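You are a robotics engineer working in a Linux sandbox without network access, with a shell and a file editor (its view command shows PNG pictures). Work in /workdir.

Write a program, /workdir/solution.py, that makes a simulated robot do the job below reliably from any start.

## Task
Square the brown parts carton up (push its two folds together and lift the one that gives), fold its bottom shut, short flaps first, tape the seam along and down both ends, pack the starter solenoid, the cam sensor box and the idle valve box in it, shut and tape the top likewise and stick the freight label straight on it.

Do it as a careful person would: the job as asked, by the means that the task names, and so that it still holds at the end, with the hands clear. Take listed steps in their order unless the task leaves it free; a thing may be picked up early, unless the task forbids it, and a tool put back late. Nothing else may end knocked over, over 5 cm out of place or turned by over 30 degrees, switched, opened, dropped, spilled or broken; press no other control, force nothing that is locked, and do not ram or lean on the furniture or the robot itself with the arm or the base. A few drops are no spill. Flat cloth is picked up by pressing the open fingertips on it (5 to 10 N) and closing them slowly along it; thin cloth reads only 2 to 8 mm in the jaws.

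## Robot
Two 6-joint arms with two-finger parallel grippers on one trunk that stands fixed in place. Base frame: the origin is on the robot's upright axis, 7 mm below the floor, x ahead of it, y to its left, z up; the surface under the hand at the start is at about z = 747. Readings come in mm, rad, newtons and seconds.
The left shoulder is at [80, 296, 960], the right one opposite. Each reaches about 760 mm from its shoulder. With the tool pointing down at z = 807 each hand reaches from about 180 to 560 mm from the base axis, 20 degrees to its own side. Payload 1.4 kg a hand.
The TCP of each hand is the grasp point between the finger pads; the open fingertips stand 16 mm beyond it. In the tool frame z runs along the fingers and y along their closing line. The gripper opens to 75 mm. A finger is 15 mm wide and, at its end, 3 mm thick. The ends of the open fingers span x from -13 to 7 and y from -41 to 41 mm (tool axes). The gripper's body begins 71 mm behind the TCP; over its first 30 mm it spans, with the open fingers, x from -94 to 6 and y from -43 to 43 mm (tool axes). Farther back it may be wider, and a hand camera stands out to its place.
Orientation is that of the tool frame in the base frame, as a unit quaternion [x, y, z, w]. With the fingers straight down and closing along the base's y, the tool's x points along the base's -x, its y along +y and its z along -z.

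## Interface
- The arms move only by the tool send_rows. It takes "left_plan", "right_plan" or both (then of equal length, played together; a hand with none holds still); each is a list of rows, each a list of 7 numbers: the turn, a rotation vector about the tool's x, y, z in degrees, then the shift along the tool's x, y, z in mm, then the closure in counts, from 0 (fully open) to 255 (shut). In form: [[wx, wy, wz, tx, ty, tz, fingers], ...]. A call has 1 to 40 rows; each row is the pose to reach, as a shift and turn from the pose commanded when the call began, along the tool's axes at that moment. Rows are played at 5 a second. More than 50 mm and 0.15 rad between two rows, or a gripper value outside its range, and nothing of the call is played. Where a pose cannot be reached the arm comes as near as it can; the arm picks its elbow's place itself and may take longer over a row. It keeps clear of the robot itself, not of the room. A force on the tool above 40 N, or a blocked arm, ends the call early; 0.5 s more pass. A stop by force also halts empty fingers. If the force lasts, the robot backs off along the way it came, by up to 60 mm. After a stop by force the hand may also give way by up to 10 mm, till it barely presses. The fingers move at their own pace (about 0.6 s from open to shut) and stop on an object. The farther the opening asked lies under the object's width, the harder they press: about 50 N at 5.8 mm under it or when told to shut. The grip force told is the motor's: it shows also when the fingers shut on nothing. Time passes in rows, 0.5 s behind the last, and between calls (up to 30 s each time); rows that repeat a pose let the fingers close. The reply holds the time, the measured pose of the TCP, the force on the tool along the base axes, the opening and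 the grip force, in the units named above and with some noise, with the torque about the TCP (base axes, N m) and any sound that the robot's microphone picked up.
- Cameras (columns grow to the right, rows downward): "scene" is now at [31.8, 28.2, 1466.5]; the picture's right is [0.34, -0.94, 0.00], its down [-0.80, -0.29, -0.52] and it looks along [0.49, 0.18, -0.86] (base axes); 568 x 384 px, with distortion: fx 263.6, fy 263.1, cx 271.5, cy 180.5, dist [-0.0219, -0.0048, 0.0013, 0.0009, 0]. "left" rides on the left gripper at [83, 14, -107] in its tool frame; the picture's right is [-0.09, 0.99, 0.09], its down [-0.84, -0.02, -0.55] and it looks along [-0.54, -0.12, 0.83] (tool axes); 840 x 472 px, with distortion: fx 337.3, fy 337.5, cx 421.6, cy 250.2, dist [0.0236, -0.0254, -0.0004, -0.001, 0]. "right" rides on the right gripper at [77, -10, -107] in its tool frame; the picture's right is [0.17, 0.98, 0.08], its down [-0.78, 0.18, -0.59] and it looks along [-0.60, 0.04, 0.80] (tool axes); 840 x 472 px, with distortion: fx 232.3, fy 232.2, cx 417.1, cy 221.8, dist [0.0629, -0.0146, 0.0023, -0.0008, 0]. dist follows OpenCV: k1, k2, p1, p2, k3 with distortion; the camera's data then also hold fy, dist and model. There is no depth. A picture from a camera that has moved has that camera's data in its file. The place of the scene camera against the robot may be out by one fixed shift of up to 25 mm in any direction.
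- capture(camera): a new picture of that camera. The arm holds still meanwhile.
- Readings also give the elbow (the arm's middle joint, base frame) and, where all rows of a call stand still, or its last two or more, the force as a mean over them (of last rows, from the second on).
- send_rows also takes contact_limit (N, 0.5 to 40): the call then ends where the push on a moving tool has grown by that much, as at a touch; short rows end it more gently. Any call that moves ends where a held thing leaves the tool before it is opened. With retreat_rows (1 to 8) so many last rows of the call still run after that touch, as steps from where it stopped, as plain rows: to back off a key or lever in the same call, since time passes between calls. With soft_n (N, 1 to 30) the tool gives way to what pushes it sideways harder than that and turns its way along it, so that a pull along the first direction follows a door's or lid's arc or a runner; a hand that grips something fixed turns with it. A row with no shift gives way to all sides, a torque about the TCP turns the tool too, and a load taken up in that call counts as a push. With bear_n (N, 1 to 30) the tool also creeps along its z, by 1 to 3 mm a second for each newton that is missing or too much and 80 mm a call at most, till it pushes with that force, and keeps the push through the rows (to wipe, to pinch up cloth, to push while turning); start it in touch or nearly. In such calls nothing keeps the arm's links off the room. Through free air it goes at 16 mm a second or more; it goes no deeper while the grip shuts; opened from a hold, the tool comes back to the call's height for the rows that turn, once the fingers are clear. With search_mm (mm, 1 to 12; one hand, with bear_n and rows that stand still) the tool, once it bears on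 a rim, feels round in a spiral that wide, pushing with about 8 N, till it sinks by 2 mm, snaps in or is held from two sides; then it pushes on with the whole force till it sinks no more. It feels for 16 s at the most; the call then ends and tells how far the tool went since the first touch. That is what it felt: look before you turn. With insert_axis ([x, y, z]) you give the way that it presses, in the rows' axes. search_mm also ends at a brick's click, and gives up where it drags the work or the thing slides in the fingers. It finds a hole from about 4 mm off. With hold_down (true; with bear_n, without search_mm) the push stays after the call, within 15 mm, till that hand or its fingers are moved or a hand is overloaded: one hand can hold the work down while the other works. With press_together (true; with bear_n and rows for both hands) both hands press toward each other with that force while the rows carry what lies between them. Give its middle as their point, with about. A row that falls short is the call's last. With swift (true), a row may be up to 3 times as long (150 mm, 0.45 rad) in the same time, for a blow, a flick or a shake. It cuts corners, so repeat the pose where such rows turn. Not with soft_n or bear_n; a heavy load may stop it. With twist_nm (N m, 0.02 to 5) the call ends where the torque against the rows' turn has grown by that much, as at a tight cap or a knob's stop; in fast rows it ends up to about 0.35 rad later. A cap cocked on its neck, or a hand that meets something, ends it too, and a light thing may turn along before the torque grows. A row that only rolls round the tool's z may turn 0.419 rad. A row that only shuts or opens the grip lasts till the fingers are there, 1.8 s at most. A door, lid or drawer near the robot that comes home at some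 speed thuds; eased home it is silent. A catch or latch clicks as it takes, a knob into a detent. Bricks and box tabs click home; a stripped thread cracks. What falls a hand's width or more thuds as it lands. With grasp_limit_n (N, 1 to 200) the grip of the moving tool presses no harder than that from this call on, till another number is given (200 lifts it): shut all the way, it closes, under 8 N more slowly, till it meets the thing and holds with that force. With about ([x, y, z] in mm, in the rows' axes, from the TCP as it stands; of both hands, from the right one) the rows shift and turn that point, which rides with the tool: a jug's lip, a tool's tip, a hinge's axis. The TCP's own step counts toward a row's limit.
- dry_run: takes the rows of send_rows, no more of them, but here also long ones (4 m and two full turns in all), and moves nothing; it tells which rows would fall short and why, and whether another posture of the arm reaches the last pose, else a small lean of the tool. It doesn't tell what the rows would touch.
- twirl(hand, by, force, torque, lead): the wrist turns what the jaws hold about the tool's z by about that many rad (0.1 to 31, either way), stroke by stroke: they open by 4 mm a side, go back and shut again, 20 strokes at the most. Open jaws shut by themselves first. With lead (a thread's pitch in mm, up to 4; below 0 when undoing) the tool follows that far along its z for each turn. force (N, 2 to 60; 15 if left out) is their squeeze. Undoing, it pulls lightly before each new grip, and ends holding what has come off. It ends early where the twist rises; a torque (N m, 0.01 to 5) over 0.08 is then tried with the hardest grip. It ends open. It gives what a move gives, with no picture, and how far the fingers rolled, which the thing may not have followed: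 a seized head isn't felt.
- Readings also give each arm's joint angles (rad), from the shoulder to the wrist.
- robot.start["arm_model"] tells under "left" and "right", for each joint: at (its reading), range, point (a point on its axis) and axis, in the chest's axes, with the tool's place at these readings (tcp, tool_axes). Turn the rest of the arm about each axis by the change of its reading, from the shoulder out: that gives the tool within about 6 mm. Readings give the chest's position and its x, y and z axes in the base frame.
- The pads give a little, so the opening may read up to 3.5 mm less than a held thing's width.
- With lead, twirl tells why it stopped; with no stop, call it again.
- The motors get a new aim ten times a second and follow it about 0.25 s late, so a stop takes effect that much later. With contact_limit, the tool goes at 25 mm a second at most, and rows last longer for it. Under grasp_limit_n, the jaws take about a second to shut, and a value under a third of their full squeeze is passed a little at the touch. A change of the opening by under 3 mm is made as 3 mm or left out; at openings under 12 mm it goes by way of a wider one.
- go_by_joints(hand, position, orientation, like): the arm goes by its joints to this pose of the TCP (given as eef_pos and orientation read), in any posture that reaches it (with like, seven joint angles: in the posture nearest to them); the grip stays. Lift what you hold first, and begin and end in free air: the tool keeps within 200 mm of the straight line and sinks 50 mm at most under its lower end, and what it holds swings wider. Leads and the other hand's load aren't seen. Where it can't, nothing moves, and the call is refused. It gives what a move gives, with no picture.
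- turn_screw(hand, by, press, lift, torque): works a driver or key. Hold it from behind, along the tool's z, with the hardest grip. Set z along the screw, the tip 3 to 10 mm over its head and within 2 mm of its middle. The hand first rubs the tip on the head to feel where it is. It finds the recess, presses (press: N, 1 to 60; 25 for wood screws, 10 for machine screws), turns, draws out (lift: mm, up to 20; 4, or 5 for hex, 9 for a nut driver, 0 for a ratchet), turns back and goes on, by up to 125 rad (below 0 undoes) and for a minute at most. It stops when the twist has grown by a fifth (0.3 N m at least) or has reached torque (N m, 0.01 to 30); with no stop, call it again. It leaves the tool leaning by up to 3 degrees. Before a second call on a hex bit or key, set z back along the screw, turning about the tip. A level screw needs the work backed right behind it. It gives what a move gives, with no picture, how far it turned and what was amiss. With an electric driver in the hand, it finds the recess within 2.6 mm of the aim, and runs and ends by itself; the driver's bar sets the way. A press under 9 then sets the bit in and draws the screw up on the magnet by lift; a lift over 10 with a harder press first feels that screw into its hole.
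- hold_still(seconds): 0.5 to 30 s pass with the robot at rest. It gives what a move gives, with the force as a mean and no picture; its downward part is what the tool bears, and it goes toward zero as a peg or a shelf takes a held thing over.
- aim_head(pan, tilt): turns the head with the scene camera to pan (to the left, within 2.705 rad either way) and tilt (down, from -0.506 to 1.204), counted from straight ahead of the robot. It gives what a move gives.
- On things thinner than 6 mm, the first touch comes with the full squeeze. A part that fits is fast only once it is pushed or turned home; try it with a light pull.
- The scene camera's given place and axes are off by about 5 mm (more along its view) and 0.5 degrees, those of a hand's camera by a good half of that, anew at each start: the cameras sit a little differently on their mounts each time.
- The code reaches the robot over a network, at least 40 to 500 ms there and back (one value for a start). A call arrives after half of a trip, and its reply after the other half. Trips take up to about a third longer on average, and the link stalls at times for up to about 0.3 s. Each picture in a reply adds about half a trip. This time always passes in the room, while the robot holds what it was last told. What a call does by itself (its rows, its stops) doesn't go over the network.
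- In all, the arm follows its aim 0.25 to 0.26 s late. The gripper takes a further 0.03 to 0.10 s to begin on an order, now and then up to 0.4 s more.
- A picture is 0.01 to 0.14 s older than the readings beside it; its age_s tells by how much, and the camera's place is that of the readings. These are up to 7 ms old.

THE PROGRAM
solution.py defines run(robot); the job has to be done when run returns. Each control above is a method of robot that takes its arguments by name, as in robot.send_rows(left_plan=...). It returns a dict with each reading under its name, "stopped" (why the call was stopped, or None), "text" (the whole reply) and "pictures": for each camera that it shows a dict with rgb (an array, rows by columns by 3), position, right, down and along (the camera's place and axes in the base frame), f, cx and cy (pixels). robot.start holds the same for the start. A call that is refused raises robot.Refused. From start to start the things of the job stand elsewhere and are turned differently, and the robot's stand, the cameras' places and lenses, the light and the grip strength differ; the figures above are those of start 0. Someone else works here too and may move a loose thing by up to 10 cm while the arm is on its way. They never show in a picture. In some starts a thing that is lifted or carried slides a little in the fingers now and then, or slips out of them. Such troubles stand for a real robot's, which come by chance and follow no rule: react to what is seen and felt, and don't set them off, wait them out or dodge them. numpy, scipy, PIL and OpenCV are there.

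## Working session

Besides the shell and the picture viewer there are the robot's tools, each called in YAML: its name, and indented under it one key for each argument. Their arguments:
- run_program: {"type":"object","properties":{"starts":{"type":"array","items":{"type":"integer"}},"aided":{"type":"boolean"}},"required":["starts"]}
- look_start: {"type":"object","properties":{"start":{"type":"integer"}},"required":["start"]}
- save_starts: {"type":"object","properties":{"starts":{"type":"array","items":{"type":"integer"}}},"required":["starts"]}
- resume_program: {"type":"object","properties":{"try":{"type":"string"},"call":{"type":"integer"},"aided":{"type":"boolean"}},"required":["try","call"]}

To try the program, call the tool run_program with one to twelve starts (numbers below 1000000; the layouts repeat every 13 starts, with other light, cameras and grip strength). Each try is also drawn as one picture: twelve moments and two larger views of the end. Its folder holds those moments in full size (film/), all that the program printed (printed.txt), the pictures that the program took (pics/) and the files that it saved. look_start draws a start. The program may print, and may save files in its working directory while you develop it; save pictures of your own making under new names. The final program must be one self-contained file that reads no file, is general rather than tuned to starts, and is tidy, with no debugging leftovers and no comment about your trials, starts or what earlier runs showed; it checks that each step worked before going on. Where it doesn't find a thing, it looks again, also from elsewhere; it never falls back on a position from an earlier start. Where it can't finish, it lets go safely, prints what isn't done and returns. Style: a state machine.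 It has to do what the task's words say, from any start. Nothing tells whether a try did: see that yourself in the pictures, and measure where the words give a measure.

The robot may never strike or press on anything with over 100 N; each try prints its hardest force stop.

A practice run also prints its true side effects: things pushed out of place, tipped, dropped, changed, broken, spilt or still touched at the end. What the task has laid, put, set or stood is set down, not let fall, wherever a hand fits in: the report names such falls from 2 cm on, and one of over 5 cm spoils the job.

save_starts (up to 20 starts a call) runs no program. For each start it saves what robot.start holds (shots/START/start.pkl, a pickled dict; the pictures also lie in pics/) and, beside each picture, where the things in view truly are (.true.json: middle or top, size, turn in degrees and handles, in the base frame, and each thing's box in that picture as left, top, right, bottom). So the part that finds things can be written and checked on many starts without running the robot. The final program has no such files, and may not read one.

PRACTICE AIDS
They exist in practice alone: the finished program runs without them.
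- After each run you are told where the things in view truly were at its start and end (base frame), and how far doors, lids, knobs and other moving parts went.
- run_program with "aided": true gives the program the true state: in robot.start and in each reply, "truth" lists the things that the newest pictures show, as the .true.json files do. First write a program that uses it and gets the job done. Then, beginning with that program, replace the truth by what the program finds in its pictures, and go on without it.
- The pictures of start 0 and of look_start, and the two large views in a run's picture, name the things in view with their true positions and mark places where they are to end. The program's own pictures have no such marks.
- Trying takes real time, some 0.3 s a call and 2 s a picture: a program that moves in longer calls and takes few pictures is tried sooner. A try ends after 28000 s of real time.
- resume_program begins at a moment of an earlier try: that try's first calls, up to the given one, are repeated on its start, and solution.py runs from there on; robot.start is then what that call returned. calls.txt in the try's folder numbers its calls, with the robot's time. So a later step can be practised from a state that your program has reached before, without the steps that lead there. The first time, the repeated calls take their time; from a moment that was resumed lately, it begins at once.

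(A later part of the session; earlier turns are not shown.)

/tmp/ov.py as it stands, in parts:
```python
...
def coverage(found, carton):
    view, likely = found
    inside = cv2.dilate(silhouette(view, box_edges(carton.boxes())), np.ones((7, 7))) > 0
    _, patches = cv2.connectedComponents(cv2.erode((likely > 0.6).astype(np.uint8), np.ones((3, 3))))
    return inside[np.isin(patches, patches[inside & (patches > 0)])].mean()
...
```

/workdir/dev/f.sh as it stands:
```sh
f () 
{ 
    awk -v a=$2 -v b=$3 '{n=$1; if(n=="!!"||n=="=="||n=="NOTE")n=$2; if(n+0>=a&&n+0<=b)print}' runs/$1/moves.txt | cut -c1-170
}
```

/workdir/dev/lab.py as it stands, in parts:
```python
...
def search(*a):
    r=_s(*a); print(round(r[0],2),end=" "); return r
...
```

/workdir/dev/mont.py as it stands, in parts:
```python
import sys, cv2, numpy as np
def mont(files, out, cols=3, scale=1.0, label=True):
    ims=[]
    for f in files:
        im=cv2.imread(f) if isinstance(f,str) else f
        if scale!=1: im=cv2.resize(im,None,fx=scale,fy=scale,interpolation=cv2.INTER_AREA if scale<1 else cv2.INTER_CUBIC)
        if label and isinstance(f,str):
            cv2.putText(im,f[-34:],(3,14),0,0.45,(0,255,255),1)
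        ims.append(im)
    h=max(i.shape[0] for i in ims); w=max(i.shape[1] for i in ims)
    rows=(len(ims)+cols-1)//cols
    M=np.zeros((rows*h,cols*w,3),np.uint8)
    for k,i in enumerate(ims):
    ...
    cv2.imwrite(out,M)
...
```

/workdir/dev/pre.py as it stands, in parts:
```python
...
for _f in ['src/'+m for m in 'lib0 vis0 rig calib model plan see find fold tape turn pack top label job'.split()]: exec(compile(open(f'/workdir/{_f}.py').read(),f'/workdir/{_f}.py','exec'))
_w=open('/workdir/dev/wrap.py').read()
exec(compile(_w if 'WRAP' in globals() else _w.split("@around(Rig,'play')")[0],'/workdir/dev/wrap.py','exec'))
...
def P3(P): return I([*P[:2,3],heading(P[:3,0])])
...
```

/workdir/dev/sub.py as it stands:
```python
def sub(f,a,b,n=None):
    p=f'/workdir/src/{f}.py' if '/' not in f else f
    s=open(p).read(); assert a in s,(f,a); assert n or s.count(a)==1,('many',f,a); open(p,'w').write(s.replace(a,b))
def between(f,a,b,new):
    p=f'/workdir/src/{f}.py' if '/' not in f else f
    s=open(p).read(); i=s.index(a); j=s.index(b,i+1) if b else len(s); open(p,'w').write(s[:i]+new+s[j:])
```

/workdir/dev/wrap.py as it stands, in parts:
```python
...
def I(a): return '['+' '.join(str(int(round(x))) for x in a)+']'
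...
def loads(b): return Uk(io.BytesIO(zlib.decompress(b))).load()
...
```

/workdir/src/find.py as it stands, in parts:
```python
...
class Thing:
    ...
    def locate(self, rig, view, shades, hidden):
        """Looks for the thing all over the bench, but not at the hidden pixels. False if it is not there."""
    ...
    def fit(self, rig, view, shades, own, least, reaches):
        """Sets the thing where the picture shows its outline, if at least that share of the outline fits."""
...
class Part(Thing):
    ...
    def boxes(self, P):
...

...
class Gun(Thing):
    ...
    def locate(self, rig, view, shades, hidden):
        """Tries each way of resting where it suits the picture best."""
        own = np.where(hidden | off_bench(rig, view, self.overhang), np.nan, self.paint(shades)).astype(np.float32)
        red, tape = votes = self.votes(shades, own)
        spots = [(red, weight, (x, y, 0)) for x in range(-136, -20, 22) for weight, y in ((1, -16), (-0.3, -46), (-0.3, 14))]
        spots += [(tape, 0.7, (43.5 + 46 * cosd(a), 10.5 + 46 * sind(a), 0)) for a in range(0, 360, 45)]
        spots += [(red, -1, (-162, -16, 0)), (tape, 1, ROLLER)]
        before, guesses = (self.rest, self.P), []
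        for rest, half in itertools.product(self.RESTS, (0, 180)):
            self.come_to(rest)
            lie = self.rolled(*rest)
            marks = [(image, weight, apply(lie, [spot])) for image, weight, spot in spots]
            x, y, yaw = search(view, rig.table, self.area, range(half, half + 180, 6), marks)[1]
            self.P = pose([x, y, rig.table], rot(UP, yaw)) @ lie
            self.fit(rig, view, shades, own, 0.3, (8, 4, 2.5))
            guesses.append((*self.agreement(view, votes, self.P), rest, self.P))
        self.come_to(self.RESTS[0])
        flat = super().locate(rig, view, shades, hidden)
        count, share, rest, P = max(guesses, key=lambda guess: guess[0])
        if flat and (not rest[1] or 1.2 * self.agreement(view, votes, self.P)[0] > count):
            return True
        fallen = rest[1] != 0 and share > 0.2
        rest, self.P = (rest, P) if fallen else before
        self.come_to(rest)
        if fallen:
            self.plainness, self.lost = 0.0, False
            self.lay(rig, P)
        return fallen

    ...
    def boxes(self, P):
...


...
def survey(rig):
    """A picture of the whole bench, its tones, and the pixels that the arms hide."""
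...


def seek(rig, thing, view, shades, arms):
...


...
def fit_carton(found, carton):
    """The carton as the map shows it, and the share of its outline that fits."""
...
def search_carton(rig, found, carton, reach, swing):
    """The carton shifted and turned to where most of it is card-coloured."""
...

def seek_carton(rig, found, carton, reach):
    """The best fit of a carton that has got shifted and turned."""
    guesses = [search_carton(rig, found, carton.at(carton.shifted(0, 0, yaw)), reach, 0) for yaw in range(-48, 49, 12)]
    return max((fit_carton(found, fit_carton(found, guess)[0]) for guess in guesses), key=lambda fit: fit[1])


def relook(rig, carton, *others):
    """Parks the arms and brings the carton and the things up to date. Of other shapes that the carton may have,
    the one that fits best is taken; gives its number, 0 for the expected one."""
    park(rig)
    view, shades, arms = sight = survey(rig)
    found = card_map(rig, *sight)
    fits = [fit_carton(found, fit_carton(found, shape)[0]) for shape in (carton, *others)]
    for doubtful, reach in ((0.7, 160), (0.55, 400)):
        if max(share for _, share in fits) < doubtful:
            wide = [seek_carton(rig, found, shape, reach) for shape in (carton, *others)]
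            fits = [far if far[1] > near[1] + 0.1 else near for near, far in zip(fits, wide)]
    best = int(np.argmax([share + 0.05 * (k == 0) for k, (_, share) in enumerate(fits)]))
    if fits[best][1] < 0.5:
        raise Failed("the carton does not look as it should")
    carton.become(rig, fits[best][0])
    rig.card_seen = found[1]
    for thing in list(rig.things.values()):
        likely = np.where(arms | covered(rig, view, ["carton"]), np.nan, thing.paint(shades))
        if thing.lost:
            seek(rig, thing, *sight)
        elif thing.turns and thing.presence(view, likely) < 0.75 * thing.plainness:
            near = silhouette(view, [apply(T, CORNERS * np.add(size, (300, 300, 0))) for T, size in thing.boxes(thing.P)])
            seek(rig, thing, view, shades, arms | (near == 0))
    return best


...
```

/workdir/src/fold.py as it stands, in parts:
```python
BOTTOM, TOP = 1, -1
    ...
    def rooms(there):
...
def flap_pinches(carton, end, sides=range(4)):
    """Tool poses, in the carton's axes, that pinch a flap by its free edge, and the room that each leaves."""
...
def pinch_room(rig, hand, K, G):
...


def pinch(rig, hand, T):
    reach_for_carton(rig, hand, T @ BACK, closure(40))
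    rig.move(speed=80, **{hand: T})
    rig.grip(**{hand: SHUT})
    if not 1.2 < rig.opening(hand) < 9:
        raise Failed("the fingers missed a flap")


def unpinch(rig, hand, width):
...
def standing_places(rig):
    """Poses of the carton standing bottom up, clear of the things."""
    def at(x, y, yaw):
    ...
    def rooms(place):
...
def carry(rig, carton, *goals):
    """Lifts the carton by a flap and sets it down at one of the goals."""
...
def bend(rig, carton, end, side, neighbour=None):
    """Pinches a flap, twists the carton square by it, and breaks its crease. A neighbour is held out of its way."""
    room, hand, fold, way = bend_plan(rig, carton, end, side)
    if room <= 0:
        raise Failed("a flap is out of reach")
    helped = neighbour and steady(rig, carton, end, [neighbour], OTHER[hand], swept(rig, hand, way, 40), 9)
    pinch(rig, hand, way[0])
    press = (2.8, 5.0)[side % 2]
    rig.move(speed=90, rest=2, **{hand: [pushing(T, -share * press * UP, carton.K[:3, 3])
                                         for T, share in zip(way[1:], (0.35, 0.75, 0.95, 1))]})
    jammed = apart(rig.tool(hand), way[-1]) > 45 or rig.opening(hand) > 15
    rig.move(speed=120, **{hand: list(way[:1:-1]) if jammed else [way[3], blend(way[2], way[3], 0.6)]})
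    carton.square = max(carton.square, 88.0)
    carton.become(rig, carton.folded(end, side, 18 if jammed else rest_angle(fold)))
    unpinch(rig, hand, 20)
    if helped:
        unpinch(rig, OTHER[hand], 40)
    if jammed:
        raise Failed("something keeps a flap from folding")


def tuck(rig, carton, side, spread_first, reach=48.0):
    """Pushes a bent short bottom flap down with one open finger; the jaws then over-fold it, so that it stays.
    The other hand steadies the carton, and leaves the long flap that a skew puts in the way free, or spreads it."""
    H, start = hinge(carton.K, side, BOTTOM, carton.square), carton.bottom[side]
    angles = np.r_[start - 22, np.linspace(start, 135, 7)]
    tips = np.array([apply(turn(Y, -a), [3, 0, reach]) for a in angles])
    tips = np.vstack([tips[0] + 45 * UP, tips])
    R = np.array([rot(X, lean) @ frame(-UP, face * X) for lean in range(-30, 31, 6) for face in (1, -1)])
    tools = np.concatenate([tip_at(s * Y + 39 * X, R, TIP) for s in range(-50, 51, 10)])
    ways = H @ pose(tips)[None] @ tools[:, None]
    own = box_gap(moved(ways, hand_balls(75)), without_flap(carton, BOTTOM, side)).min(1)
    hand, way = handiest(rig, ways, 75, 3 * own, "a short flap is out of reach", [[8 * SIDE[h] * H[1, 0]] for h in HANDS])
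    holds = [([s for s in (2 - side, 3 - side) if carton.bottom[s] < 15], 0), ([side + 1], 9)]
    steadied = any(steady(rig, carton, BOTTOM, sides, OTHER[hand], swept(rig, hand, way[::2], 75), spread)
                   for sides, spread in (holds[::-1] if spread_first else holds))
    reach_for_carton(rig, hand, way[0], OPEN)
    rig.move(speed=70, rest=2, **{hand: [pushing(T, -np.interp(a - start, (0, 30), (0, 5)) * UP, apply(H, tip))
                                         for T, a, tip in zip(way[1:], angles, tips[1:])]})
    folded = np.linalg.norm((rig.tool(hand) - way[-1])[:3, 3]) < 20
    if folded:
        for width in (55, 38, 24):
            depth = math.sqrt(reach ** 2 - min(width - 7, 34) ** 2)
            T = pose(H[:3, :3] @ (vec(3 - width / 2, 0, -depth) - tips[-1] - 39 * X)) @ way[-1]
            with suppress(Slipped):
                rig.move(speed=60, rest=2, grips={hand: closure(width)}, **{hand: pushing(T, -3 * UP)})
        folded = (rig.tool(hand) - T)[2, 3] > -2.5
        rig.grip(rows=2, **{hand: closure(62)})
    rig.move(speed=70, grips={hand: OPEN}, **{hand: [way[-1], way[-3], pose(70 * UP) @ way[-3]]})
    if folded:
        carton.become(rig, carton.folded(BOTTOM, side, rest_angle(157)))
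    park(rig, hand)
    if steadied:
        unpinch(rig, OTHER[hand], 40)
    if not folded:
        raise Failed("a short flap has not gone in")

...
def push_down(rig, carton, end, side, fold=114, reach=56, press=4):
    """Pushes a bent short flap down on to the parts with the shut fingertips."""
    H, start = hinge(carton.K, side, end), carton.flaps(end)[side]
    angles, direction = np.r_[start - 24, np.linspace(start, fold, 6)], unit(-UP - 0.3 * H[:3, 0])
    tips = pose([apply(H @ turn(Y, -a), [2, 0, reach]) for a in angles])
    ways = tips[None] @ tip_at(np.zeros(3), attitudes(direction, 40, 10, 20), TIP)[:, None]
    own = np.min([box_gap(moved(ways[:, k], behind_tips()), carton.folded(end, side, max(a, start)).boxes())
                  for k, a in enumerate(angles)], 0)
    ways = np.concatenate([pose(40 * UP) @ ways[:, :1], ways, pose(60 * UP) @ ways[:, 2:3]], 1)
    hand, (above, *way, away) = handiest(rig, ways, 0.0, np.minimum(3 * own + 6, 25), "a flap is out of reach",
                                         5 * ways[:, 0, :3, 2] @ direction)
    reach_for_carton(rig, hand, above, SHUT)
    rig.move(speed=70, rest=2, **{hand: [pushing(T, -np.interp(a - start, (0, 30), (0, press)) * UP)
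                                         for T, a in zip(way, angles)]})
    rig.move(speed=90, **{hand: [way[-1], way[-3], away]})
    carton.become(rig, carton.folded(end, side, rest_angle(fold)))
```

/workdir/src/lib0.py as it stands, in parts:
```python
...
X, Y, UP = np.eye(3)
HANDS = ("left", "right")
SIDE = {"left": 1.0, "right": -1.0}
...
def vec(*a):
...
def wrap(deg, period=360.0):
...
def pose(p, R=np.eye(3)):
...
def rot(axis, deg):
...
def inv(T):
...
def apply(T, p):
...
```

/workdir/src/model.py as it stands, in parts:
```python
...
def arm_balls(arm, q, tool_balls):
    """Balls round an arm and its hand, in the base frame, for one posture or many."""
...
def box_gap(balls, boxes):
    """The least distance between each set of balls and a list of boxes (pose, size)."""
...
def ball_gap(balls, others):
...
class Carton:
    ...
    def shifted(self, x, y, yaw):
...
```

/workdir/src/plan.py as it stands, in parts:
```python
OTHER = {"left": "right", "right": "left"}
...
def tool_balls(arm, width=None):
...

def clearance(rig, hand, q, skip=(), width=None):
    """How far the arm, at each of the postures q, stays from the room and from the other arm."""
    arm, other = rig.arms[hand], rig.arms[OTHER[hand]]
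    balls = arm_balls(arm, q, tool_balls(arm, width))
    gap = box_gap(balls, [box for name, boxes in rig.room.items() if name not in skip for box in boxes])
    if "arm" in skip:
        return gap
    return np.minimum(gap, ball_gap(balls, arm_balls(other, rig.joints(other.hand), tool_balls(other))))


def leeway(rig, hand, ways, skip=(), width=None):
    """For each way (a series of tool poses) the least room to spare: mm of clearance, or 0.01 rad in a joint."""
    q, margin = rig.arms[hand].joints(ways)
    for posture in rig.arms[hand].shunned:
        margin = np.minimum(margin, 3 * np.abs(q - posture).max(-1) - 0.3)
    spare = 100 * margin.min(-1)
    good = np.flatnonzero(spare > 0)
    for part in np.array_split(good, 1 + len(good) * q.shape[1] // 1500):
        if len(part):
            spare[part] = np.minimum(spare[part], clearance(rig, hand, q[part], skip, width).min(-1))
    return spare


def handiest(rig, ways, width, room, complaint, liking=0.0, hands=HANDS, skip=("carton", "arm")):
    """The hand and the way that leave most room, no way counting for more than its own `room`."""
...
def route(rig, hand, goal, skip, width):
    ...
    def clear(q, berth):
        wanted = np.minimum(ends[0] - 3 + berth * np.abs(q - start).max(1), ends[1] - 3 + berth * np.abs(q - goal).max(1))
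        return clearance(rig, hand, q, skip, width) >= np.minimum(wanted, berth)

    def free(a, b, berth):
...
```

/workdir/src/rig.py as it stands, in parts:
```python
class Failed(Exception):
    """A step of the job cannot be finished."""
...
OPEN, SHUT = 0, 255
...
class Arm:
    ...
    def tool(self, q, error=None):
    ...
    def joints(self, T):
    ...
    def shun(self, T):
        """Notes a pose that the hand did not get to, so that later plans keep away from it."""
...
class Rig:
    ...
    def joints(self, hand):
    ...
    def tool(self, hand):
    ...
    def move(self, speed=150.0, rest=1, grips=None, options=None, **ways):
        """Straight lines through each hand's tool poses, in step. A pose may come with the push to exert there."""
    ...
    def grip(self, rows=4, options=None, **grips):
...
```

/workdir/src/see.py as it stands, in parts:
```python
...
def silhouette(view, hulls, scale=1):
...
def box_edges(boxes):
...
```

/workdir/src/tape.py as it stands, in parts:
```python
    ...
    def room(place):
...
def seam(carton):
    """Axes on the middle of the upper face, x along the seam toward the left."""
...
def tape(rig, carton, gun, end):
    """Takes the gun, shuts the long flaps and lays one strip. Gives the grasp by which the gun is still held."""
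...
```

```bash
cd /workdir && grep -n "clearance(" src/*.py dev/wrap.py | cut -c1-120; python3 - <<'E'
exec(open('/workdir/dev/sub.py').read())
between('find','def seek_carton(','def relook(','''def coverage(found, carton):
    """The share of the card-coloured patches at the carton's place that it accounts for."""
    view, likely = found
    inside = cv2.dilate(silhouette(view, box_edges(carton.boxes())), np.ones((7, 7))) > 0
    _, patches = cv2.connectedComponents(cv2.erode((likely > 0.6).astype(np.uint8), np.ones((3, 3))))
    card = np.isin(patches, patches[inside & (patches > 0)])
    return (card & inside).sum() / (card.sum() + 1)


def seek_carton(rig, found, carton, reach, near):
    """The best fit of a carton that has got shifted and turned, unless the fit near its old place is about as good."""
    guesses = [search_carton(rig, found, carton.at(carton.shifted(0, 0, yaw)), reach, 0) for yaw in range(-48, 49, 12)]
    return max(near, *(fit_carton(found, fit_carton(found, guess)[0]) for guess in guesses),
               key=lambda fit: fit[1] + 2 * coverage(found, fit[0]) + 0.1 * (fit is near))


''')
sub('find','''            wide = [seek_carton(rig, found, shape, reach) for shape in (carton, *others)]
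            fits = [far if far[1] > near[1] + 0.1 else near for near, far in zip(fits, wide)]
''','''            fits = [seek_carton(rig, found, shape, reach, near) for shape, near in zip((carton, *others), fits)]
''')
sub('find','''        """Tries each way of resting where it suits the picture best."""
''','''        """Once the gun is known it may have fallen, so then each way of resting is tried where it suits the picture best."""
        if self.P is None:
            return super().locate(rig, view, shades, hidden)
''')
between('plan','def clearance(','def leeway(','''def clearance(rig, hand, q, skip=(), width=None):
    """How far the arm, at each of the postures q, stays from each thing in the room and from the other arm."""
    arm, other = rig.arms[hand], rig.arms[OTHER[hand]]
    balls = arm_balls(arm, q, tool_balls(arm, width))
    gaps = [box_gap(balls, boxes) for name, boxes in rig.room.items() if name not in skip]
    if "arm" not in skip:
        gaps.append(ball_gap(balls, arm_balls(other, rig.joints(other.hand), tool_balls(other))))
    return np.stack(gaps, -1)


''')
sub('plan','clearance(rig, hand, q[part], skip, width).min(-1))','clearance(rig, hand, q[part], skip, width).min((-1, -2)))')
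sub('plan','''        wanted = np.minimum(ends[0] - 3 + berth * np.abs(q - start).max(1), ends[1] - 3 + berth * np.abs(q - goal).max(1))
        return clearance(rig, hand, q, skip, width) >= np.minimum(wanted, berth)
''','''        wanted = (ends - 3 + berth * np.abs(q[:, None] - [start, goal]).max(2, keepdims=True)).min(1)
        if berth < 10:
            wanted = wanted.min(1, keepdims=True)
        return (clearance(rig, hand, q, skip, width) >= np.minimum(wanted, berth)).all(1)
''')
sub('fold','''    rig.move(speed=80, **{hand: T})
    rig.grip(**{hand: SHUT})
''','''    rig.move(speed=80, **{hand: T})
    if np.linalg.norm((rig.tool(hand) - T)[:3, 3]) > 13:
        rig.arms[hand].shun(T)
        raise Failed(f"something is in the {hand} hand's way")
    rig.grip(**{hand: SHUT})
''')
sub('fold','18 if jammed else','(9, 18)[side % 2] if jammed else')
sub('fold','tips = np.vstack([tips[0] + 45 * UP, tips])\n    R = np.array([rot(X, lean)','tips = np.vstack([tips[-3] + 70 * UP, tips[0] + 45 * UP, tips])\n    R = np.array([rot(X, lean)')
sub('fold','''    hand, way = handiest(rig, ways, 75, 3 * own, "a short flap is out of reach", [[8 * SIDE[h] * H[1, 0]] for h in HANDS])
''','''    hand, way = handiest(rig, ways, 75, 3 * own, "a short flap is out of reach", [[8 * SIDE[h] * H[1, 0]] for h in HANDS])
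    away, way = way[0], way[1:]
''')
sub('fold','zip(way[1:], angles, tips[1:])]})\n    folded','zip(way[1:], angles, tips[2:])]})\n    folded')
sub('fold','[way[-1], way[-3], pose(70 * UP) @ way[-3]]','[way[-1], way[-3], away]')
E
sed -n 118,140p dev/wrap.py; cat dev/dry.py | head -50
```

```text
src/plan.py:16:def clearance(rig, hand, q, skip=(), width=None):
src/plan.py:35:            spare[part] = np.minimum(spare[part], clearance(rig, hand, q[part], skip, width).min(-1))
src/plan.py:56:    ends = clearance(rig, hand, np.array([start, goal]), skip, width)
src/plan.py:60:        return clearance(rig, hand, q, skip, width) >= np.minimum(wanted, berth)
src/tape.py:211:    spare[good] = np.minimum(spare[good], clearance(rig, "left", down[good], ("carton", "gun", "arm"), 0
dev/wrap.py:122:        log('   route',*q,{n:I(g) for n in names for g in [clearance(rig,hand,q,[m for m in names if m!=
def _(f,rig,hand,goal,skip,width):
    try: return f(rig,hand,goal,skip,width)
    except Failed:
        q=np.array([rig.joints(hand),goal]); names=[*rig.room,'arm']
        log('   route',*q,{n:I(g) for n in names for g in [clearance(rig,hand,q,[m for m in names if m!=n],width)] if g.min()<25}); checkpoint(JOB,'route'); raise
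"""dry run on an ideal robot"""
WRAP=1
exec(open('/workdir/dev/pre.py').read())
class Fake:
    class Refused(Exception): pass
    def __init__(s,rig):
        s.rig=rig; s.start={}; s.o={h:75 for h in HANDS}; s.rows=0; s.g={h:0 for h in HANDS}
        for h,a in rig.arms.items(): a.command=fk(h,PARK[h]); a.lead=np.zeros(6); a.grip=0
        s.T={h:a.command for h,a in rig.arms.items()}; rig.reading=s.rep()
    def rep(s,**k):
        r=dict(stopped=None,text='heard: rip, snap',clock=s.rows/5); T={h:fk(h,ik(h,s.T[h])[0]-s.rig.arms[h].lead) for h in HANDS}
        for h in HANDS: r.update({h+'_eef_pos':T[h][:3,3],h+'_orientation':Rot.from_matrix(T[h][:3,:3]).as_quat(),h+'_ft_force':[0,0,0],h+'_opening':s.o[h]})
        return r
    def send_rows(s,**k):
        B={}; rig=s.rig; who=caller(5)
        for h in HANDS:
            T0=s.T[h]; Q=[]
            for r in k.get(h+'_plan',[]):
                T=T0@small_pose(np.r_[r[3:6],r[:3]]); D=inv(s.T[h])@T
                assert np.linalg.norm(D[:3,3])<50 and np.linalg.norm(rotvec(D[:3,:3]))<.15,'row too long'
                s.T[h]=T; Q.append(ik(h,T)[0])
                if r[6]!=s.g[h]:
                    s.g[h]=r[6]; s.o[h]=max(75*(1-r[6]/255),2.6 if '<pinch' in who else 21.8 if 'lift_gun' in who else min(JOB.parts,key=lambda p:np.linalg.norm((p.P-T)[:3,3])).size[1]-2 if 'fetch' in who else 0)
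            a=rig.arms[h]; B[h]=arm_balls(a,np.array(Q or [ik(h,T0)[0]])-a.lead,np.vstack([hand_balls(s.o[h]),a.held]))
            if Q:
                for n,b in rig.room.items():
                    g=box_gap(B[h],b).min()
                    if g<1 and n not in ('carton','bench') and not (n=='gun' and '_gun' in who) and not ('fetch' in who or 'let_go' in who): log('## near',n,h,round(g),who)
        g=ball_gap(B['left'],B['right']).min()
        if g<20: log('## arms',round(g),who)
        s.rows+=3+len(k.get('left_plan') or k['right_plan']); return s.rep()
class SPY: n=0; truth={}
def _relook(rig,c,*o): park(rig); c.become(rig,c); return 0
def _reach(rig,hand,T,grip): travel(rig,hand,T,grip,rest=0)
_pres=Thing.presence; _fp=Feeder.paint; _survey=survey; _lk=Rig.look
for s in map(int,sys.argv[1:]):
    os.makedirs(f'/tmp/dry{s}',exist_ok=True); os.chdir(f'/tmp/dry{s}'); os.system('rm -f *'); Thing.presence=_pres; Feeder.paint=_fp; survey=_survey; Rig.look=_lk
    JOB=world(s); SPY=JOB.rig.robot=Spy(Fake(JOB.rig)); JOB.TRIES=1
    relook=_relook; reach_for_carton=_reach; Thing.confirm=lambda *a:None; grasp_seen=lambda r,t,G:G; Thing.presence=lambda *a:0; Feeder.paint=lambda *a:0; _sv=survey; survey=lambda r:(0,0,0); Rig.look=lambda *a:None; Job.find=lambda *a:None; checkpoint=lambda *a:None
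    label_seen=lambda r,c,p:p; seam_gapes=lambda *a:False; upper_brightness=lambda r,c:c.K[2,2]
    try: JOB.run()
    except Exception: print(traceback.format_exc()[-600:])
    print(s,JOB.state,SPY.n,SPY.r.rows/5,'s'); sys.stdout.flush(); os.system("grep -E '^##|^!!' log.txt | head -8")
```

```bash
cd /workdir && sed -n 211p src/tape.py && python3 - <<'E'
exec(open('/workdir/dev/sub.py').read())
s=open('/workdir/src/tape.py').read().split('\n'); print(s[210][-30:])
s[210]=s[210].replace('"arm"), 0).min(1)','"arm"), 0).min((1, 2))').replace('"arm"), 0))','"arm"), 0).min(-1))'); open('/workdir/src/tape.py','w').write('\n'.join(s)); print(s[210])
w=open('/workdir/dev/wrap.py').read().replace("[m for m in names if m!=n],width)]","[m for m in names if m!=n],width)[:,0]]"); open('/workdir/dev/wrap.py','w').write(w)
w=open('/workdir/dev/dry.py').read().replace("label_seen=lambda r,c,p:p;","seen_label=lambda r,c:seam(c)@pose(37*Y); find=lambda *a:None;"); open('/workdir/dev/dry.py','w').write(w)
E
(timeout 560 python3 dev/dry.py 0 1 2 3 4 5 6 > /tmp/d1.txt 2>&1 &) ; timeout 560 python3 dev/dry.py 7 8 9 10 11 12 > /tmp/d2.txt 2>&1; sleep 15; grep -v "^The carton is" /tmp/d1.txt /tmp/d2.txt | cut -c1-150 | tail -40
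```

```text
    spare[good] = np.minimum(spare[good], clearance(rig, "left", down[good], ("carton", "gun", "arm"), 0) + 12)
rton", "gun", "arm"), 0) + 12)
    spare[good] = np.minimum(spare[good], clearance(rig, "left", down[good], ("carton", "gun", "arm"), 0) + 12)
/tmp/d2.txt:                  ~~~~~~~~~~^^^^^^^^^^^^^^^^^^^^^^^^^^^^^^^^^^^^^^^^^^^^^^^^^^^^^^^^^^^^^^^^^^^^^^^^^^^^^^^^^^^
/tmp/d2.txt:ValueError: operands could not be broadcast together with shapes (0,) (0,8) 
/tmp/d2.txt:
/tmp/d2.txt:9 fold_bottom_long 92 232.2 s
/tmp/d2.txt:
/tmp/d2.txt:  File "/workdir/src/tape.py", line 233, in taping_rooms
/tmp/d2.txt:    yield from stroke_rooms(rig, seam(carton), TAPING_GRASP)
/tmp/d2.txt:  File "/workdir/src/tape.py", line 228, in stroke_rooms
/tmp/d2.txt:    yield steadying(rig, S, G)[1] - 5
/tmp/d2.txt:          ~~~~~~~~~^^^^^^^^^^^
/tmp/d2.txt:  File "/workdir/src/tape.py", line 211, in steadying
/tmp/d2.txt:    spare[good] = np.minimum(spare[good], clearance(rig, "left", down[good], ("carton", "gun", "arm"), 0) + 12)
/tmp/d2.txt:                  ~~~~~~~~~~^^^^^^^^^^^^^^^^^^^^^^^^^^^^^^^^^^^^^^^^^^^^^^^^^^^^^^^^^^^^^^^^^^^^^^^^^^^^^^^^^^^
/tmp/d2.txt:ValueError: operands could not be broadcast together with shapes (0,) (0,8) 
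/tmp/d2.txt:
/tmp/d2.txt:10 fold_bottom_long 82 212.8 s
/tmp/d2.txt:
/tmp/d2.txt:  File "/workdir/src/tape.py", line 233, in taping_rooms
/tmp/d2.txt:    yield from stroke_rooms(rig, seam(carton), TAPING_GRASP)
/tmp/d2.txt:  File "/workdir/src/tape.py", line 228, in stroke_rooms
/tmp/d2.txt:    yield steadying(rig, S, G)[1] - 5
/tmp/d2.txt:          ~~~~~~~~~^^^^^^^^^^^
/tmp/d2.txt:  File "/workdir/src/tape.py", line 211, in steadying
/tmp/d2.txt:    spare[good] = np.minimum(spare[good], clearance(rig, "left", down[good], ("carton", "gun", "arm"), 0) + 12)
/tmp/d2.txt:                  ~~~~~~~~~~^^^^^^^^^^^^^^^^^^^^^^^^^^^^^^^^^^^^^^^^^^^^^^^^^^^^^^^^^^^^^^^^^^^^^^^^^^^^^^^^^^^
/tmp/d2.txt:ValueError: operands could not be broadcast together with shapes (0,) (0,8) 
/tmp/d2.txt:
/tmp/d2.txt:11 fold_bottom_long 82 212.6 s
/tmp/d2.txt:
/tmp/d2.txt:  File "/workdir/src/tape.py", line 233, in taping_rooms
/tmp/d2.txt:    yield from stroke_rooms(rig, seam(carton), TAPING_GRASP)
/tmp/d2.txt:  File "/workdir/src/tape.py", line 228, in stroke_rooms
/tmp/d2.txt:    yield steadying(rig, S, G)[1] - 5
/tmp/d2.txt:          ~~~~~~~~~^^^^^^^^^^^
/tmp/d2.txt:  File "/workdir/src/tape.py", line 211, in steadying
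/tmp/d2.txt:    spare[good] = np.minimum(spare[good], clearance(rig, "left", down[good], ("carton", "gun", "arm"), 0) + 12)
/tmp/d2.txt:                  ~~~~~~~~~~^^^^^^^^^^^^^^^^^^^^^^^^^^^^^^^^^^^^^^^^^^^^^^^^^^^^^^^^^^^^^^^^^^^^^^^^^^^^^^^^^^^
/tmp/d2.txt:ValueError: operands could not be broadcast together with shapes (0,) (0,8) 
/tmp/d2.txt:
/tmp/d2.txt:12 fold_bottom_long 92 230.6 s
```

```bash
cd /workdir && sed -i '211s/"arm"), 0) + 12)/"arm"), 0).min(1) + 12)/' src/tape.py && (timeout 560 python3 dev/dry.py 0 1 2 3 4 5 6 > /tmp/d1.txt 2>&1 & timeout 560 python3 dev/dry.py 7 8 9 10 11 12 > /tmp/d2.txt 2>&1; wait); grep -hv "^The carton is" /tmp/d1.txt /tmp/d2.txt | cut -c1-150 | tail -24; . dev/f.sh; f 108_start118 280 290 | cut -c1-140; f 108_start111 305 319 | grep -v withdraw | cut -c1-140;  f 108_start115 304 307 | cut -c1-140
```

```text
  File "/workdir/src/tape.py", line 45, in rooms
    yield taping_grasp_room(rig, at(*place))
                                 ~~^^^^^^^^
  File "/workdir/src/tape.py", line 42, in at
    return pose([x, y, gun.P[2, 3]], rot(UP, yaw))
                       ~~~~~^^^^^^
TypeError: 'NoneType' object is not subscriptable

2 make_room 0 0.0 s
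3 done 323 936.6 s
## near feeder left -9 send_rows<f<lay_label<stick_label<step
4 done 332 957.2 s
## near feeder left -10 send_rows<f<lay_label<stick_label<step
5 done 332 959.8 s
## arms 17 send_rows<f<down_the_near_end<tape<tape
## near feeder left 0 send_rows<f<down_the_near_end<tape<tape
## near feeder left -9 send_rows<f<lay_label<stick_label<step
7 done 332 959.8 s
## near feeder left -9 send_rows<f<lay_label<stick_label<step
8 done 323 931.6 s
9 done 341 973.4 s
## near feeder left -9 send_rows<f<lay_label<stick_label<step
10 done 332 955.2 s
## near feeder left -10 send_rows<f<lay_label<stick_label<step
  280 restage<pack l[338 211 823] d[-2 1 -1] r[0 0 0] F[0 0 -1] o74.5
280 put_in [8 0 0]
  281 travel<fetch l[336 202 854] d[-1 0 -1] r[0 0 0] F[0 0 -1] o70.4
282  confirm cam sensor box [340 210 66] [343 211 66] 1.0 0.98 T[342 203 757 65 0]
  283 descend<fetch l[341 203 773] d[1 0 4] r[0 0 0] F[0 0 1] o70.4
  284 fetch<put_in l[340 204 772] d[0 0 2] r[0 0 0] F[-1 0 0] o44.2
  285 fetch<put_in l[339 203 819] d[0 0 -1] r[0 0 0] F[0 -1 -1] o44.2
NOTE 286 ['heard: thud']
!! 286 a move ended early, stopped in row 6 (left hand): the held thing left the tool @ check_arrival<travel<put_in<pack
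  286 travel<put_in l[419 89 937] d[5 -3 6] r[-1 -1 0] F[-1 0 0] o14.6 thud
== 286 pack 1 700 s cpu 62
  287 withdraw<step l[419 89 937] d[5 -3 6] r[-1 -1 0] F[-1 0 0] o0.0 r[167 -615 1007] d[0 0 0] r[0 0 0] F[0 0 0] o0.0
  288 withdraw<step l[419 89 937] d[5 -3 6] r[-1 -1 0] F[0 -1 0] o20.1
  289 back_off<withdraw l[390 83 1019] d[-1 -2 -3] r[0 0 0] F[-1 0 -1] o20.1
  290 travel<park l[329 428 1004] d[-1 -1 -2] r[0 0 0] F[1 0 -1] o20.1
305  seen 0 [360 -55 -7] d [0 0 0] 90 [0 0 0 0] [75] |  |[360 23 800] y-7 t90
== 305 pack 0 745 s cpu 78
305 restage [14 0 0]
305  place restage [400 210 -3] 13
  306 travel<fetch l[452 83 870] d[2 2 3] r[0 0 0] F[0 0 -1] o74.9
307  confirm idle valve box [450 81 -3] [451 81 -4] 1.04 0.88 T[445 78 774 -4 0]
  308 descend<fetch l[451 82 784] d[0 1 2] r[0 0 0] F[-1 1 1] o74.9
  309 fetch<restage l[451 81 784] d[1 0 2] r[0 -1 0] F[0 0 2] o65.0
!! 309 the idle valve box is not in the hand as it should be @ check_held<fetch<restage<pack
== 309 pack 1 758 s cpu 82
  313 travel<park l[332 437 1002] d[-2 0 -2] r[0 0 0] F[-1 0 -1] o74.9
314  locate idle valve box [450 81 174] 1.03 0.76 T[445 78 774 -4 0]
314  seen 0 [360 -55 -7] d [0 0 0] 90 [0 0 0 0] [46] |  |[360 23 800] y-7 t90
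314 restage [14 0 0]
314  place restage [400 210 174] 13
  315 travel<fetch l[452 79 871] d[1 -2 4] r[0 0 0] F[-2 1 0] o74.9
316  confirm idle valve box [450 81 174] [451 81 176] 1.03 0.82 T[445 78 774 -4 0]
  317 descend<fetch l[452 81 784] d[1 0 2] r[0 0 0] F[1 0 0] o74.9
  318 fetch<restage l[451 81 784] d[0 0 1] r[0 0 0] F[-1 0 1] o65.6
!! 318 the idle valve box is not in the hand as it should be @ check_held<fetch<restage<pack
== 318 pack 2 780 s cpu 87
  304 travel<fetch l[433 250 867] d[0 0 2] r[0 0 0] F[0 0 1] o74.2
305  confirm idle valve box [444 257 -145] [444 257 -146] 0.94 0.66 T[451 251 762 -146 0]
  306 descend<fetch l[433 249 784] d[1 0 3] r[0 0 0] F[0 0 0] o74.2
  307 fetch<put_in l[432 249 781] d[-1 0 0] r[0 0 0] F[0 0 -1] o0.0
!! 307 the idle valve box is not in the hand as it should be @ check_held<fetch<put_in<pack
== 307 pack 1 849 s cpu 59
```

```bash
cd /workdir && sed -i 's/ find=lambda \*a:None;/ Job.put_gun_back=lambda j:"done";/' dev/dry.py && grep -h "^[0-9]" /tmp/d1.txt /tmp/d2.txt | tr '\n' ';' ; python3 - <<'E'
exec(open('/workdir/dev/pre.py').read())
park=lambda *a:None
for r,s,n in ((108,116,185),(108,114,88)):
    job,rig,v=at(r,s,n); relook(rig,job.carton); print(P3(job.carton.K),job.carton.square)
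job,rig,v=at(108,119,46); print(seek(rig,job.gun,*survey(rig)))
E
./mk runs/108_start114/ck_077.pkl UNTIL=fold_bottom_short TRIES=6
```

```text
0 done 323 940.8 s;1 done 345 991.6 s;2 make_room 0 0.0 s;3 done 323 936.6 s;4 done 332 957.2 s;5 done 332 959.8 s;7 done 332 959.8 s;8 done 323 931.6 s;9 done 341 973.4 s;10 done 332 955.2 s;[472 -98 144] 79.95691678449394
[472 -98 114] 77.04625214476125
False
```

resume_program:
  try: "108_start114"
  call: 77
  aided: true

```text
start 114: the program ran to its end; ended at 207 s after 12 calls; force stops 0; side effects: none; picture: runs/109_start114/film.png
truly, at the start (base frame, mm): brown parts carton middle [407.0, 10.0, 745.0], turned -108.0 degrees; starter solenoid middle [401.0, 238.0, 767.0], turned -20.0 degrees; brown parts carton inside top [364.0, 24.0, 827.0], turned -108.0 degrees; cam sensor box middle [281.0, 241.0, 763.0], turned 118.0 degrees; idle valve box middle [336.0, 362.0, 768.0], turned -166.0 degrees; freight label middle [487.0, 390.0, 819.0], turned -82.0 degrees; brown parts carton back bottom flap middle [271.0, -114.0, 755.0], turned to 0.0 degrees (shut 90.0, open 0.0); brown parts carton front bottom flap middle [320.0, 38.0, 745.0], turned to 0.0 degrees (shut 90.0, open 0.0); brown parts carton left bottom flap middle [334.0, 70.0, 752.0], turned to 0.0 degrees (shut 90.0, open 0.0); brown parts carton back wall middle [358.0, -142.0, 755.0], turned to 178.0 degrees (shut 90.0, open 0.0); brown parts carton left wall middle [417.0, 43.0, 752.0], turned to 2.0 degrees (shut 90.0, open 0.0); brown parts carton back top flap middle [444.0, -170.0, 755.0], turned to 0.0 degrees (shut 90.0, open 0.0); brown parts carton front top flap middle [494.0, -18.0, 745.0], turned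 to 0.0 degrees (shut 90.0, open 0.0); brown parts carton left top flap middle [501.0, 16.0, 752.0], turned to 0.0 degrees (shut 90.0, open 0.0); label feeder middle [512.0, 394.0, 781.0], turned -82.0 degrees
truly, at the end (base frame, mm): brown parts carton middle [571.0, -95.0, 875.0], turned 108.0 degrees; starter solenoid middle [401.0, 238.0, 767.0], turned -20.0 degrees; brown parts carton inside top [493.0, -121.0, 920.0], turned 108.0 degrees; cam sensor box middle [281.0, 241.0, 763.0], turned 118.0 degrees; idle valve box middle [336.0, 362.0, 768.0], turned -166.0 degrees; freight label middle [487.0, 390.0, 819.0], turned -82.0 degrees; label feeder middle [512.0, 394.0, 781.0], turned -82.0 degrees; red tape gun middle [451.0, -561.0, 772.0], turned 31.0 degrees; brown parts carton right bottom flap middle [454.0, 15.0, 962.0], turned to 1.0 degrees (shut 90.0, open 0.0); brown parts carton right wall middle [454.0, 15.0, 875.0], turned to 72.0 degrees (shut 90.0, open 0.0)
truly, parts that move: brown parts carton back bottom flap turns from 90 (shut) to 0 (open) degrees: 0 at the start, -1.3 to 0 on the way, -1.3 at the end; brown parts carton front bottom flap turns from 90 (shut) to 0 (open) degrees: 0 at the start, 0 to 0.1 on the way, 0.1 at the end; brown parts carton left bottom flap turns from 90 (shut) to 0 (open) degrees: 0 at the start, 0 to 0.4 on the way, 0.4 at the end; brown parts carton back wall turns from 90 (shut) to 0 (open) degrees: 178 at the start, 45 to 178 on the way, 108 at the end; brown parts carton left wall turns from 90 (shut) to 0 (open) degrees: 2 at the start, 2 to 135 on the way, 72 at the end; brown parts carton back top flap turns from 90 (shut) to 0 (open) degrees: 0 at the start, 0 to 0.5 on the way, 0.5 at the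 end; brown parts carton front top flap turns from 90 (shut) to 0 (open) degrees: 0 at the start, 0 to 0.1 on the way, 0 at the end; brown parts carton left top flap turns from 90 (shut) to 0 (open) degrees: 0 at the start, 0 to 4 on the way, 1.2 at the end
```

```bash
cd /workdir && ./mk runs/108_start114/ck_088.pkl UNTIL=fold_bottom_long TRIES=6
```

```text
(no output)
```

resume_program:
  try: "108_start114"
  call: 88
  aided: true

```text
start 114: the program ran to its end; ended at 389 s after 85 calls; force stops 0; side effects: none; picture: runs/110_start114/film.png
truly, at the start (base frame, mm): brown parts carton middle [407.0, 10.0, 745.0], turned -108.0 degrees; starter solenoid middle [401.0, 238.0, 767.0], turned -20.0 degrees; brown parts carton inside top [364.0, 24.0, 827.0], turned -108.0 degrees; cam sensor box middle [281.0, 241.0, 763.0], turned 118.0 degrees; idle valve box middle [336.0, 362.0, 768.0], turned -166.0 degrees; freight label middle [487.0, 390.0, 819.0], turned -82.0 degrees; brown parts carton back bottom flap middle [271.0, -114.0, 755.0], turned to 0.0 degrees (shut 90.0, open 0.0); brown parts carton front bottom flap middle [320.0, 38.0, 745.0], turned to 0.0 degrees (shut 90.0, open 0.0); brown parts carton left bottom flap middle [334.0, 70.0, 752.0], turned to 0.0 degrees (shut 90.0, open 0.0); brown parts carton back wall middle [358.0, -142.0, 755.0], turned to 178.0 degrees (shut 90.0, open 0.0); brown parts carton left wall middle [417.0, 43.0, 752.0], turned to 2.0 degrees (shut 90.0, open 0.0); brown parts carton back top flap middle [444.0, -170.0, 755.0], turned to 0.0 degrees (shut 90.0, open 0.0); brown parts carton front top flap middle [494.0, -18.0, 745.0], turned to 0.0 degrees (shut 90.0, open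 0.0); brown parts carton left top flap middle [501.0, 16.0, 752.0], turned to 0.0 degrees (shut 90.0, open 0.0); label feeder middle [512.0, 394.0, 781.0], turned -82.0 degrees
truly, at the end (base frame, mm): brown parts carton middle [531.0, -135.0, 875.0], turned 87.0 degrees; starter solenoid middle [401.0, 238.0, 767.0], turned -20.0 degrees; cam sensor box middle [281.0, 241.0, 763.0], turned 118.0 degrees; idle valve box middle [336.0, 362.0, 768.0], turned -166.0 degrees; freight label middle [487.0, 390.0, 819.0], turned -82.0 degrees; brown parts carton right bottom flap middle [455.0, -12.0, 962.0], turned to 1.5 degrees (shut 90.0, open 0.0); brown parts carton back bottom flap middle [380.0, -121.0, 964.0], turned to 16.5 degrees (shut 90.0, open 0.0); brown parts carton right wall middle [455.0, -11.0, 875.0], turned to 87.2 degrees (shut 90.0, open 0.0); brown parts carton front bottom flap middle [532.0, -135.0, 966.0], turned to -1.4 degrees (shut 90.0, open 0.0); brown parts carton back wall middle [368.0, -120.0, 875.0], turned to 92.8 degrees (shut 90.0, open 0.0); brown parts carton left bottom flap middle [444.0, -245.0, 962.0], turned to -1.3 degrees (shut 90.0, open 0.0); brown parts carton back top flap middle [373.0, -120.0, 784.0], turned to 6.4 degrees (shut 90.0, open 0.0); brown parts carton left wall middle [445.0, -244.0, 875.0], turned to 87.2 degrees (shut 90.0, open 0.0); label feeder middle [512.0, 394.0, 781.0], turned -82.0 degrees; brown parts carton front top flap middle [532.0, -135.0, 784.0], turned to -0.3 degrees (shut 90.0, open 0.0); brown parts carton left top flap middle [445.0, -245.0, 787.0], turned to -1.4 degrees (shut 90.0, open 0.0)
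truly, parts that move: brown parts carton back bottom flap turns from 90 (shut) to 0 (open) degrees: 0 at the start, 0 to 38.9 on the way, 16.5 at the end; brown parts carton front bottom flap turns from 90 (shut) to 0 (open) degrees: 0 at the start, -2.7 to 4.7 on the way, -1.4 at the end; brown parts carton left bottom flap turns from 90 (shut) to 0 (open) degrees: 0 at the start, -6.5 to 0.4 on the way, -1.3 at the end; brown parts carton back wall turns from 90 (shut) to 0 (open) degrees: 178 at the start, 60.9 to 178 on the way, 92.8 at the end; brown parts carton left wall turns from 90 (shut) to 0 (open) degrees: 2 at the start, 2 to 119 on the way, 87.2 at the end; brown parts carton back top flap turns from 90 (shut) to 0 (open) degrees: 0 at the start, -2 to 17.7 on the way, 6.4 at the end; brown parts carton front top flap turns from 90 (shut) to 0 (open) degrees: 0 at the start, -4.4 to 1 on the way, -0.3 at the end; brown parts carton left top flap turns from 90 (shut) to 0 (open) degrees: 0 at the start, -1.4 to 1.2 on the way, -1.4 at the end
Trouble in folding the short bottom flaps: something keeps a flap from folding.
Trouble in folding the short bottom flaps: something keeps a flap from folding.
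Trouble in folding the short bottom flaps: something keeps a flap from folding.
Trouble in folding the short bottom flaps: something keeps a flap from folding.
Trouble in folding the short bottom flaps: something keeps a flap from folding.
Trouble in folding the short bottom flaps: something keeps a flap from folding.
```

```bash
cd /workdir && . dev/f.sh; f 109_start114 77 130 | cut -c1-140 | head -40; cut -c1-140 runs/110_start114/log.txt
```

```text
78  seen 0 [447 18 -110] d [0 0 0] 89 [0 0 0 0] [100] | W=88  |[463 26 745] y-110 t0
== 78 stand 0 171 s cpu 1
78 carry [440 -110 90] [440 -110 105]
  79 travel<reach_for_carton r[279 -43 885] d[-1 2 0] r[0 0 0] F[0 0 2] o40.0
  81 pinch<carry r[300 -51 847] d[-1 1 1] r[0 0 0] F[0 0 0] o40.0
  82 pinch<carry r[301 -52 847] d[0 0 2] r[0 0 0] F[0 0 0] o2.5
  83 carry<stand r[300 -55 887] d[-2 -3 -3] r[-1 0 0] F[1 0 -1] o2.5
  84 travel<carry r[421 6 1028] d[-3 1 -7] r[0 1 1] F[-1 0 -2] o2.5
  85 carry<stand r[425 9 994] d[0 4 4] r[1 0 0] F[-1 -1 0] o2.5
  86 unpinch<carry r[425 9 993] d[0 4 3] r[1 0 0] F[-1 0 0] o39.5
  87 unpinch<carry r[388 8 1012] d[2 2 -1] r[0 0 0] F[-1 1 0] o39.5
  88 travel<park r[150 -592 1005] d[1 2 -1] r[-1 0 0] F[0 0 -1] o39.5
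89  seen 0 [472 -104 108] d [32 6 18] 70 [0 0 0 0] [48 47] | W=72  |[571 -95 875] y108 t90
89  seen 0 [471 -98 113] d [-1 0 -1] 77 [0 0 0 0] [88] | W=78  |[569 -79 875] y112 t90
== 89 fold_bottom_short 0 199 s cpu 1
89 bend 1 0
!! 97 something keeps a flap from folding @ bend<bend_short<fold_bottom_short<step
== 97 fold_bottom_short 1 221 s cpu 1
102  seen 0 [436 -130 102] d [-35 -32 -11] 91 [9 0 0 0] [38 68] |  |[531 -106 875] y101 t90
102 bend 1 0
102 steady 1
!! 110 something keeps a flap from folding @ bend<bend_short<fold_bottom_short<step
== 110 fold_bottom_short 2 250 s cpu 2
115  seen 0 [442 -150 95] d [5 -20 -7] 93 [9 0 0 0] [76 74] |  |[537 -133 875] y95 t90
115 bend 1 0
115 steady 1
!! 123 something keeps a flap from folding @ bend<bend_short<fold_bottom_short<step
== 123 fold_bottom_short 3 280 s cpu 3
128  seen 0 [439 -170 89] d [-3 -20 -5] 93 [9 0 0 0] [80 80] | W=92  |[533 -162 875] y89 t90
128 bend 1 0
128 steady 1
!! 136 something keeps a flap from folding @ bend<bend_short<fold_bottom_short<step
== 136 fold_bottom_short 4 309 s cpu 4
141  seen 0 [436 -193 83] d [-3 -23 -6] 93 [9 0 0 0] [85 85] | W=91  |[528 -192 875] y84 t90
141 bend 1 0
141 steady 1
!! 149 something keeps a flap from folding @ bend<bend_short<fold_bottom_short<step
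== 149 fold_bottom_short 5 338 s cpu 4
154  seen 0 [434 -216 77] d [-2 -23 -6] 94 [9 0 0 0] [85 83] | W=92 bb=16 |[524 -222 875] y78 t90
154 carry [440 -110 90] [440 -110 105]
165  seen 0 [444 -110 91] d [4 0 1] 94 [9 0 0 0] [7 0] | W=92  |[536 -97 875] y91 t90
165 bend 1 0
165 steady 1
!! 173 something keeps a flap from folding @ bend<bend_short<fold_bottom_short<step
END 173 fold_bottom_short 389 s cpu 6
```

```bash
cd /workdir && cat > dev/stands.py <<'E'
exec(open('/workdir/dev/pre.py').read())
import re
out=[]
for r in map(int,sys.argv[1:]):
  for D in sorted(glob.glob(f'runs/{r:03d}_start*')):
    s=int(D.split('start')[1]); M=open(D+'/moves.txt').read()
    m=re.search(r'^(\d+) carry.*?pinch<carry (\w)\[([-\d ]*)\].*?\d+  seen \d \[[-\d ]*\] d (\[[-\d ]*\]) (\d+)[^|]*\| (W=\d+)?',M,re.S|re.M)
    if not m: continue
    job=loads(open(f'{D}/ck_{int(m[1]):03d}.pkl','rb').read())['job']; c=job.carton; rig=job.rig
    p=apply(inv(c.K),vec(*map(int,m[3].split())))
    goals=standing_places(rig); rooms=[]
    if p[0]>105:
      for side in range(4):
        G,room=flap_pinches(c,BOTTOM,[side])
        rooms.append(max(np.minimum(np.minimum(pinch_room(rig,h,c.K,G),3*room),pinch_room(rig,h,g,G)).max() for h in HANDS for g in goals))
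    out.append((round(p[0]/40),f"{s%13}:{s} {m[2]}{I(p[:2])} {m[5]} {m[6] or ''} {I(rooms) if rooms else ''}"))
print(' | '.join(o for _,o in sorted(out)))
E
python3 dev/stands.py 99 103 105 108
```

```text
0:104 r[-117 18] 81   | 0:117 r[-116 -30] 84   | 0:78 r[-117 34] 78   | 0:91 r[-115 -28] 85   | 10:101 r[-117 -29] 83 W=84  | 11:102 r[-116 19] 84   | 11:115 r[-116 -13] 86   | 11:89 r[-116 3] 84   | 11:89 r[-117 4] 85   | 12:116 r[-115 33] 82 W=85  | 12:90 r[-115 18] 79 W=81  | 1:105 r[-118 -27] 85   | 1:118 r[-117 -28] 83   | 1:79 r[-119 -27] 84 W=86  | 1:92 r[-115 -12] 83 W=86  | 2:106 r[-117 17] 85   | 2:119 r[-114 33] 86   | 2:80 r[-117 18] 85   | 2:93 r[-117 18] 86   | 3:107 r[-115 4] 75   | 3:120 r[-115 18] 83   | 3:81 r[-115 20] 82   | 3:94 r[-116 20] 83   | 4:108 r[-115 18] 84 W=86  | 4:121 r[-116 18] 85   | 4:82 r[-116 17] 85   | 4:95 r[-115 17] 84   | 5:109 r[-116 -30] 83   | 5:83 r[-114 19] 85   | 5:96 r[-116 -29] 85   | 6:110 r[-115 2] 83 W=86  | 6:84 r[-116 19] 83 W=86  | 6:97 r[-114 19] 82   | 7:111 r[-115 49] 84   | 7:85 r[-116 19] 84   | 7:98 r[-117 -13] 84   | 8:112 r[-117 -14] 87   | 8:86 r[-115 1] 84   | 8:99 r[-116 16] 84   | 9:100 r[-117 -27] 87 W=87  | 9:113 r[-117 -14] 86 W=88  | 9:87 r[-116 -13] 85 W=87  | 10:114 r[107 32] 77 W=78 [4 -1 -22 -8] | 10:88 r[114 18] 73 W=71 [6 -2 -11 -2] | 10:88 r[114 19] 69 W=71 [7 0 -9 -3]
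```

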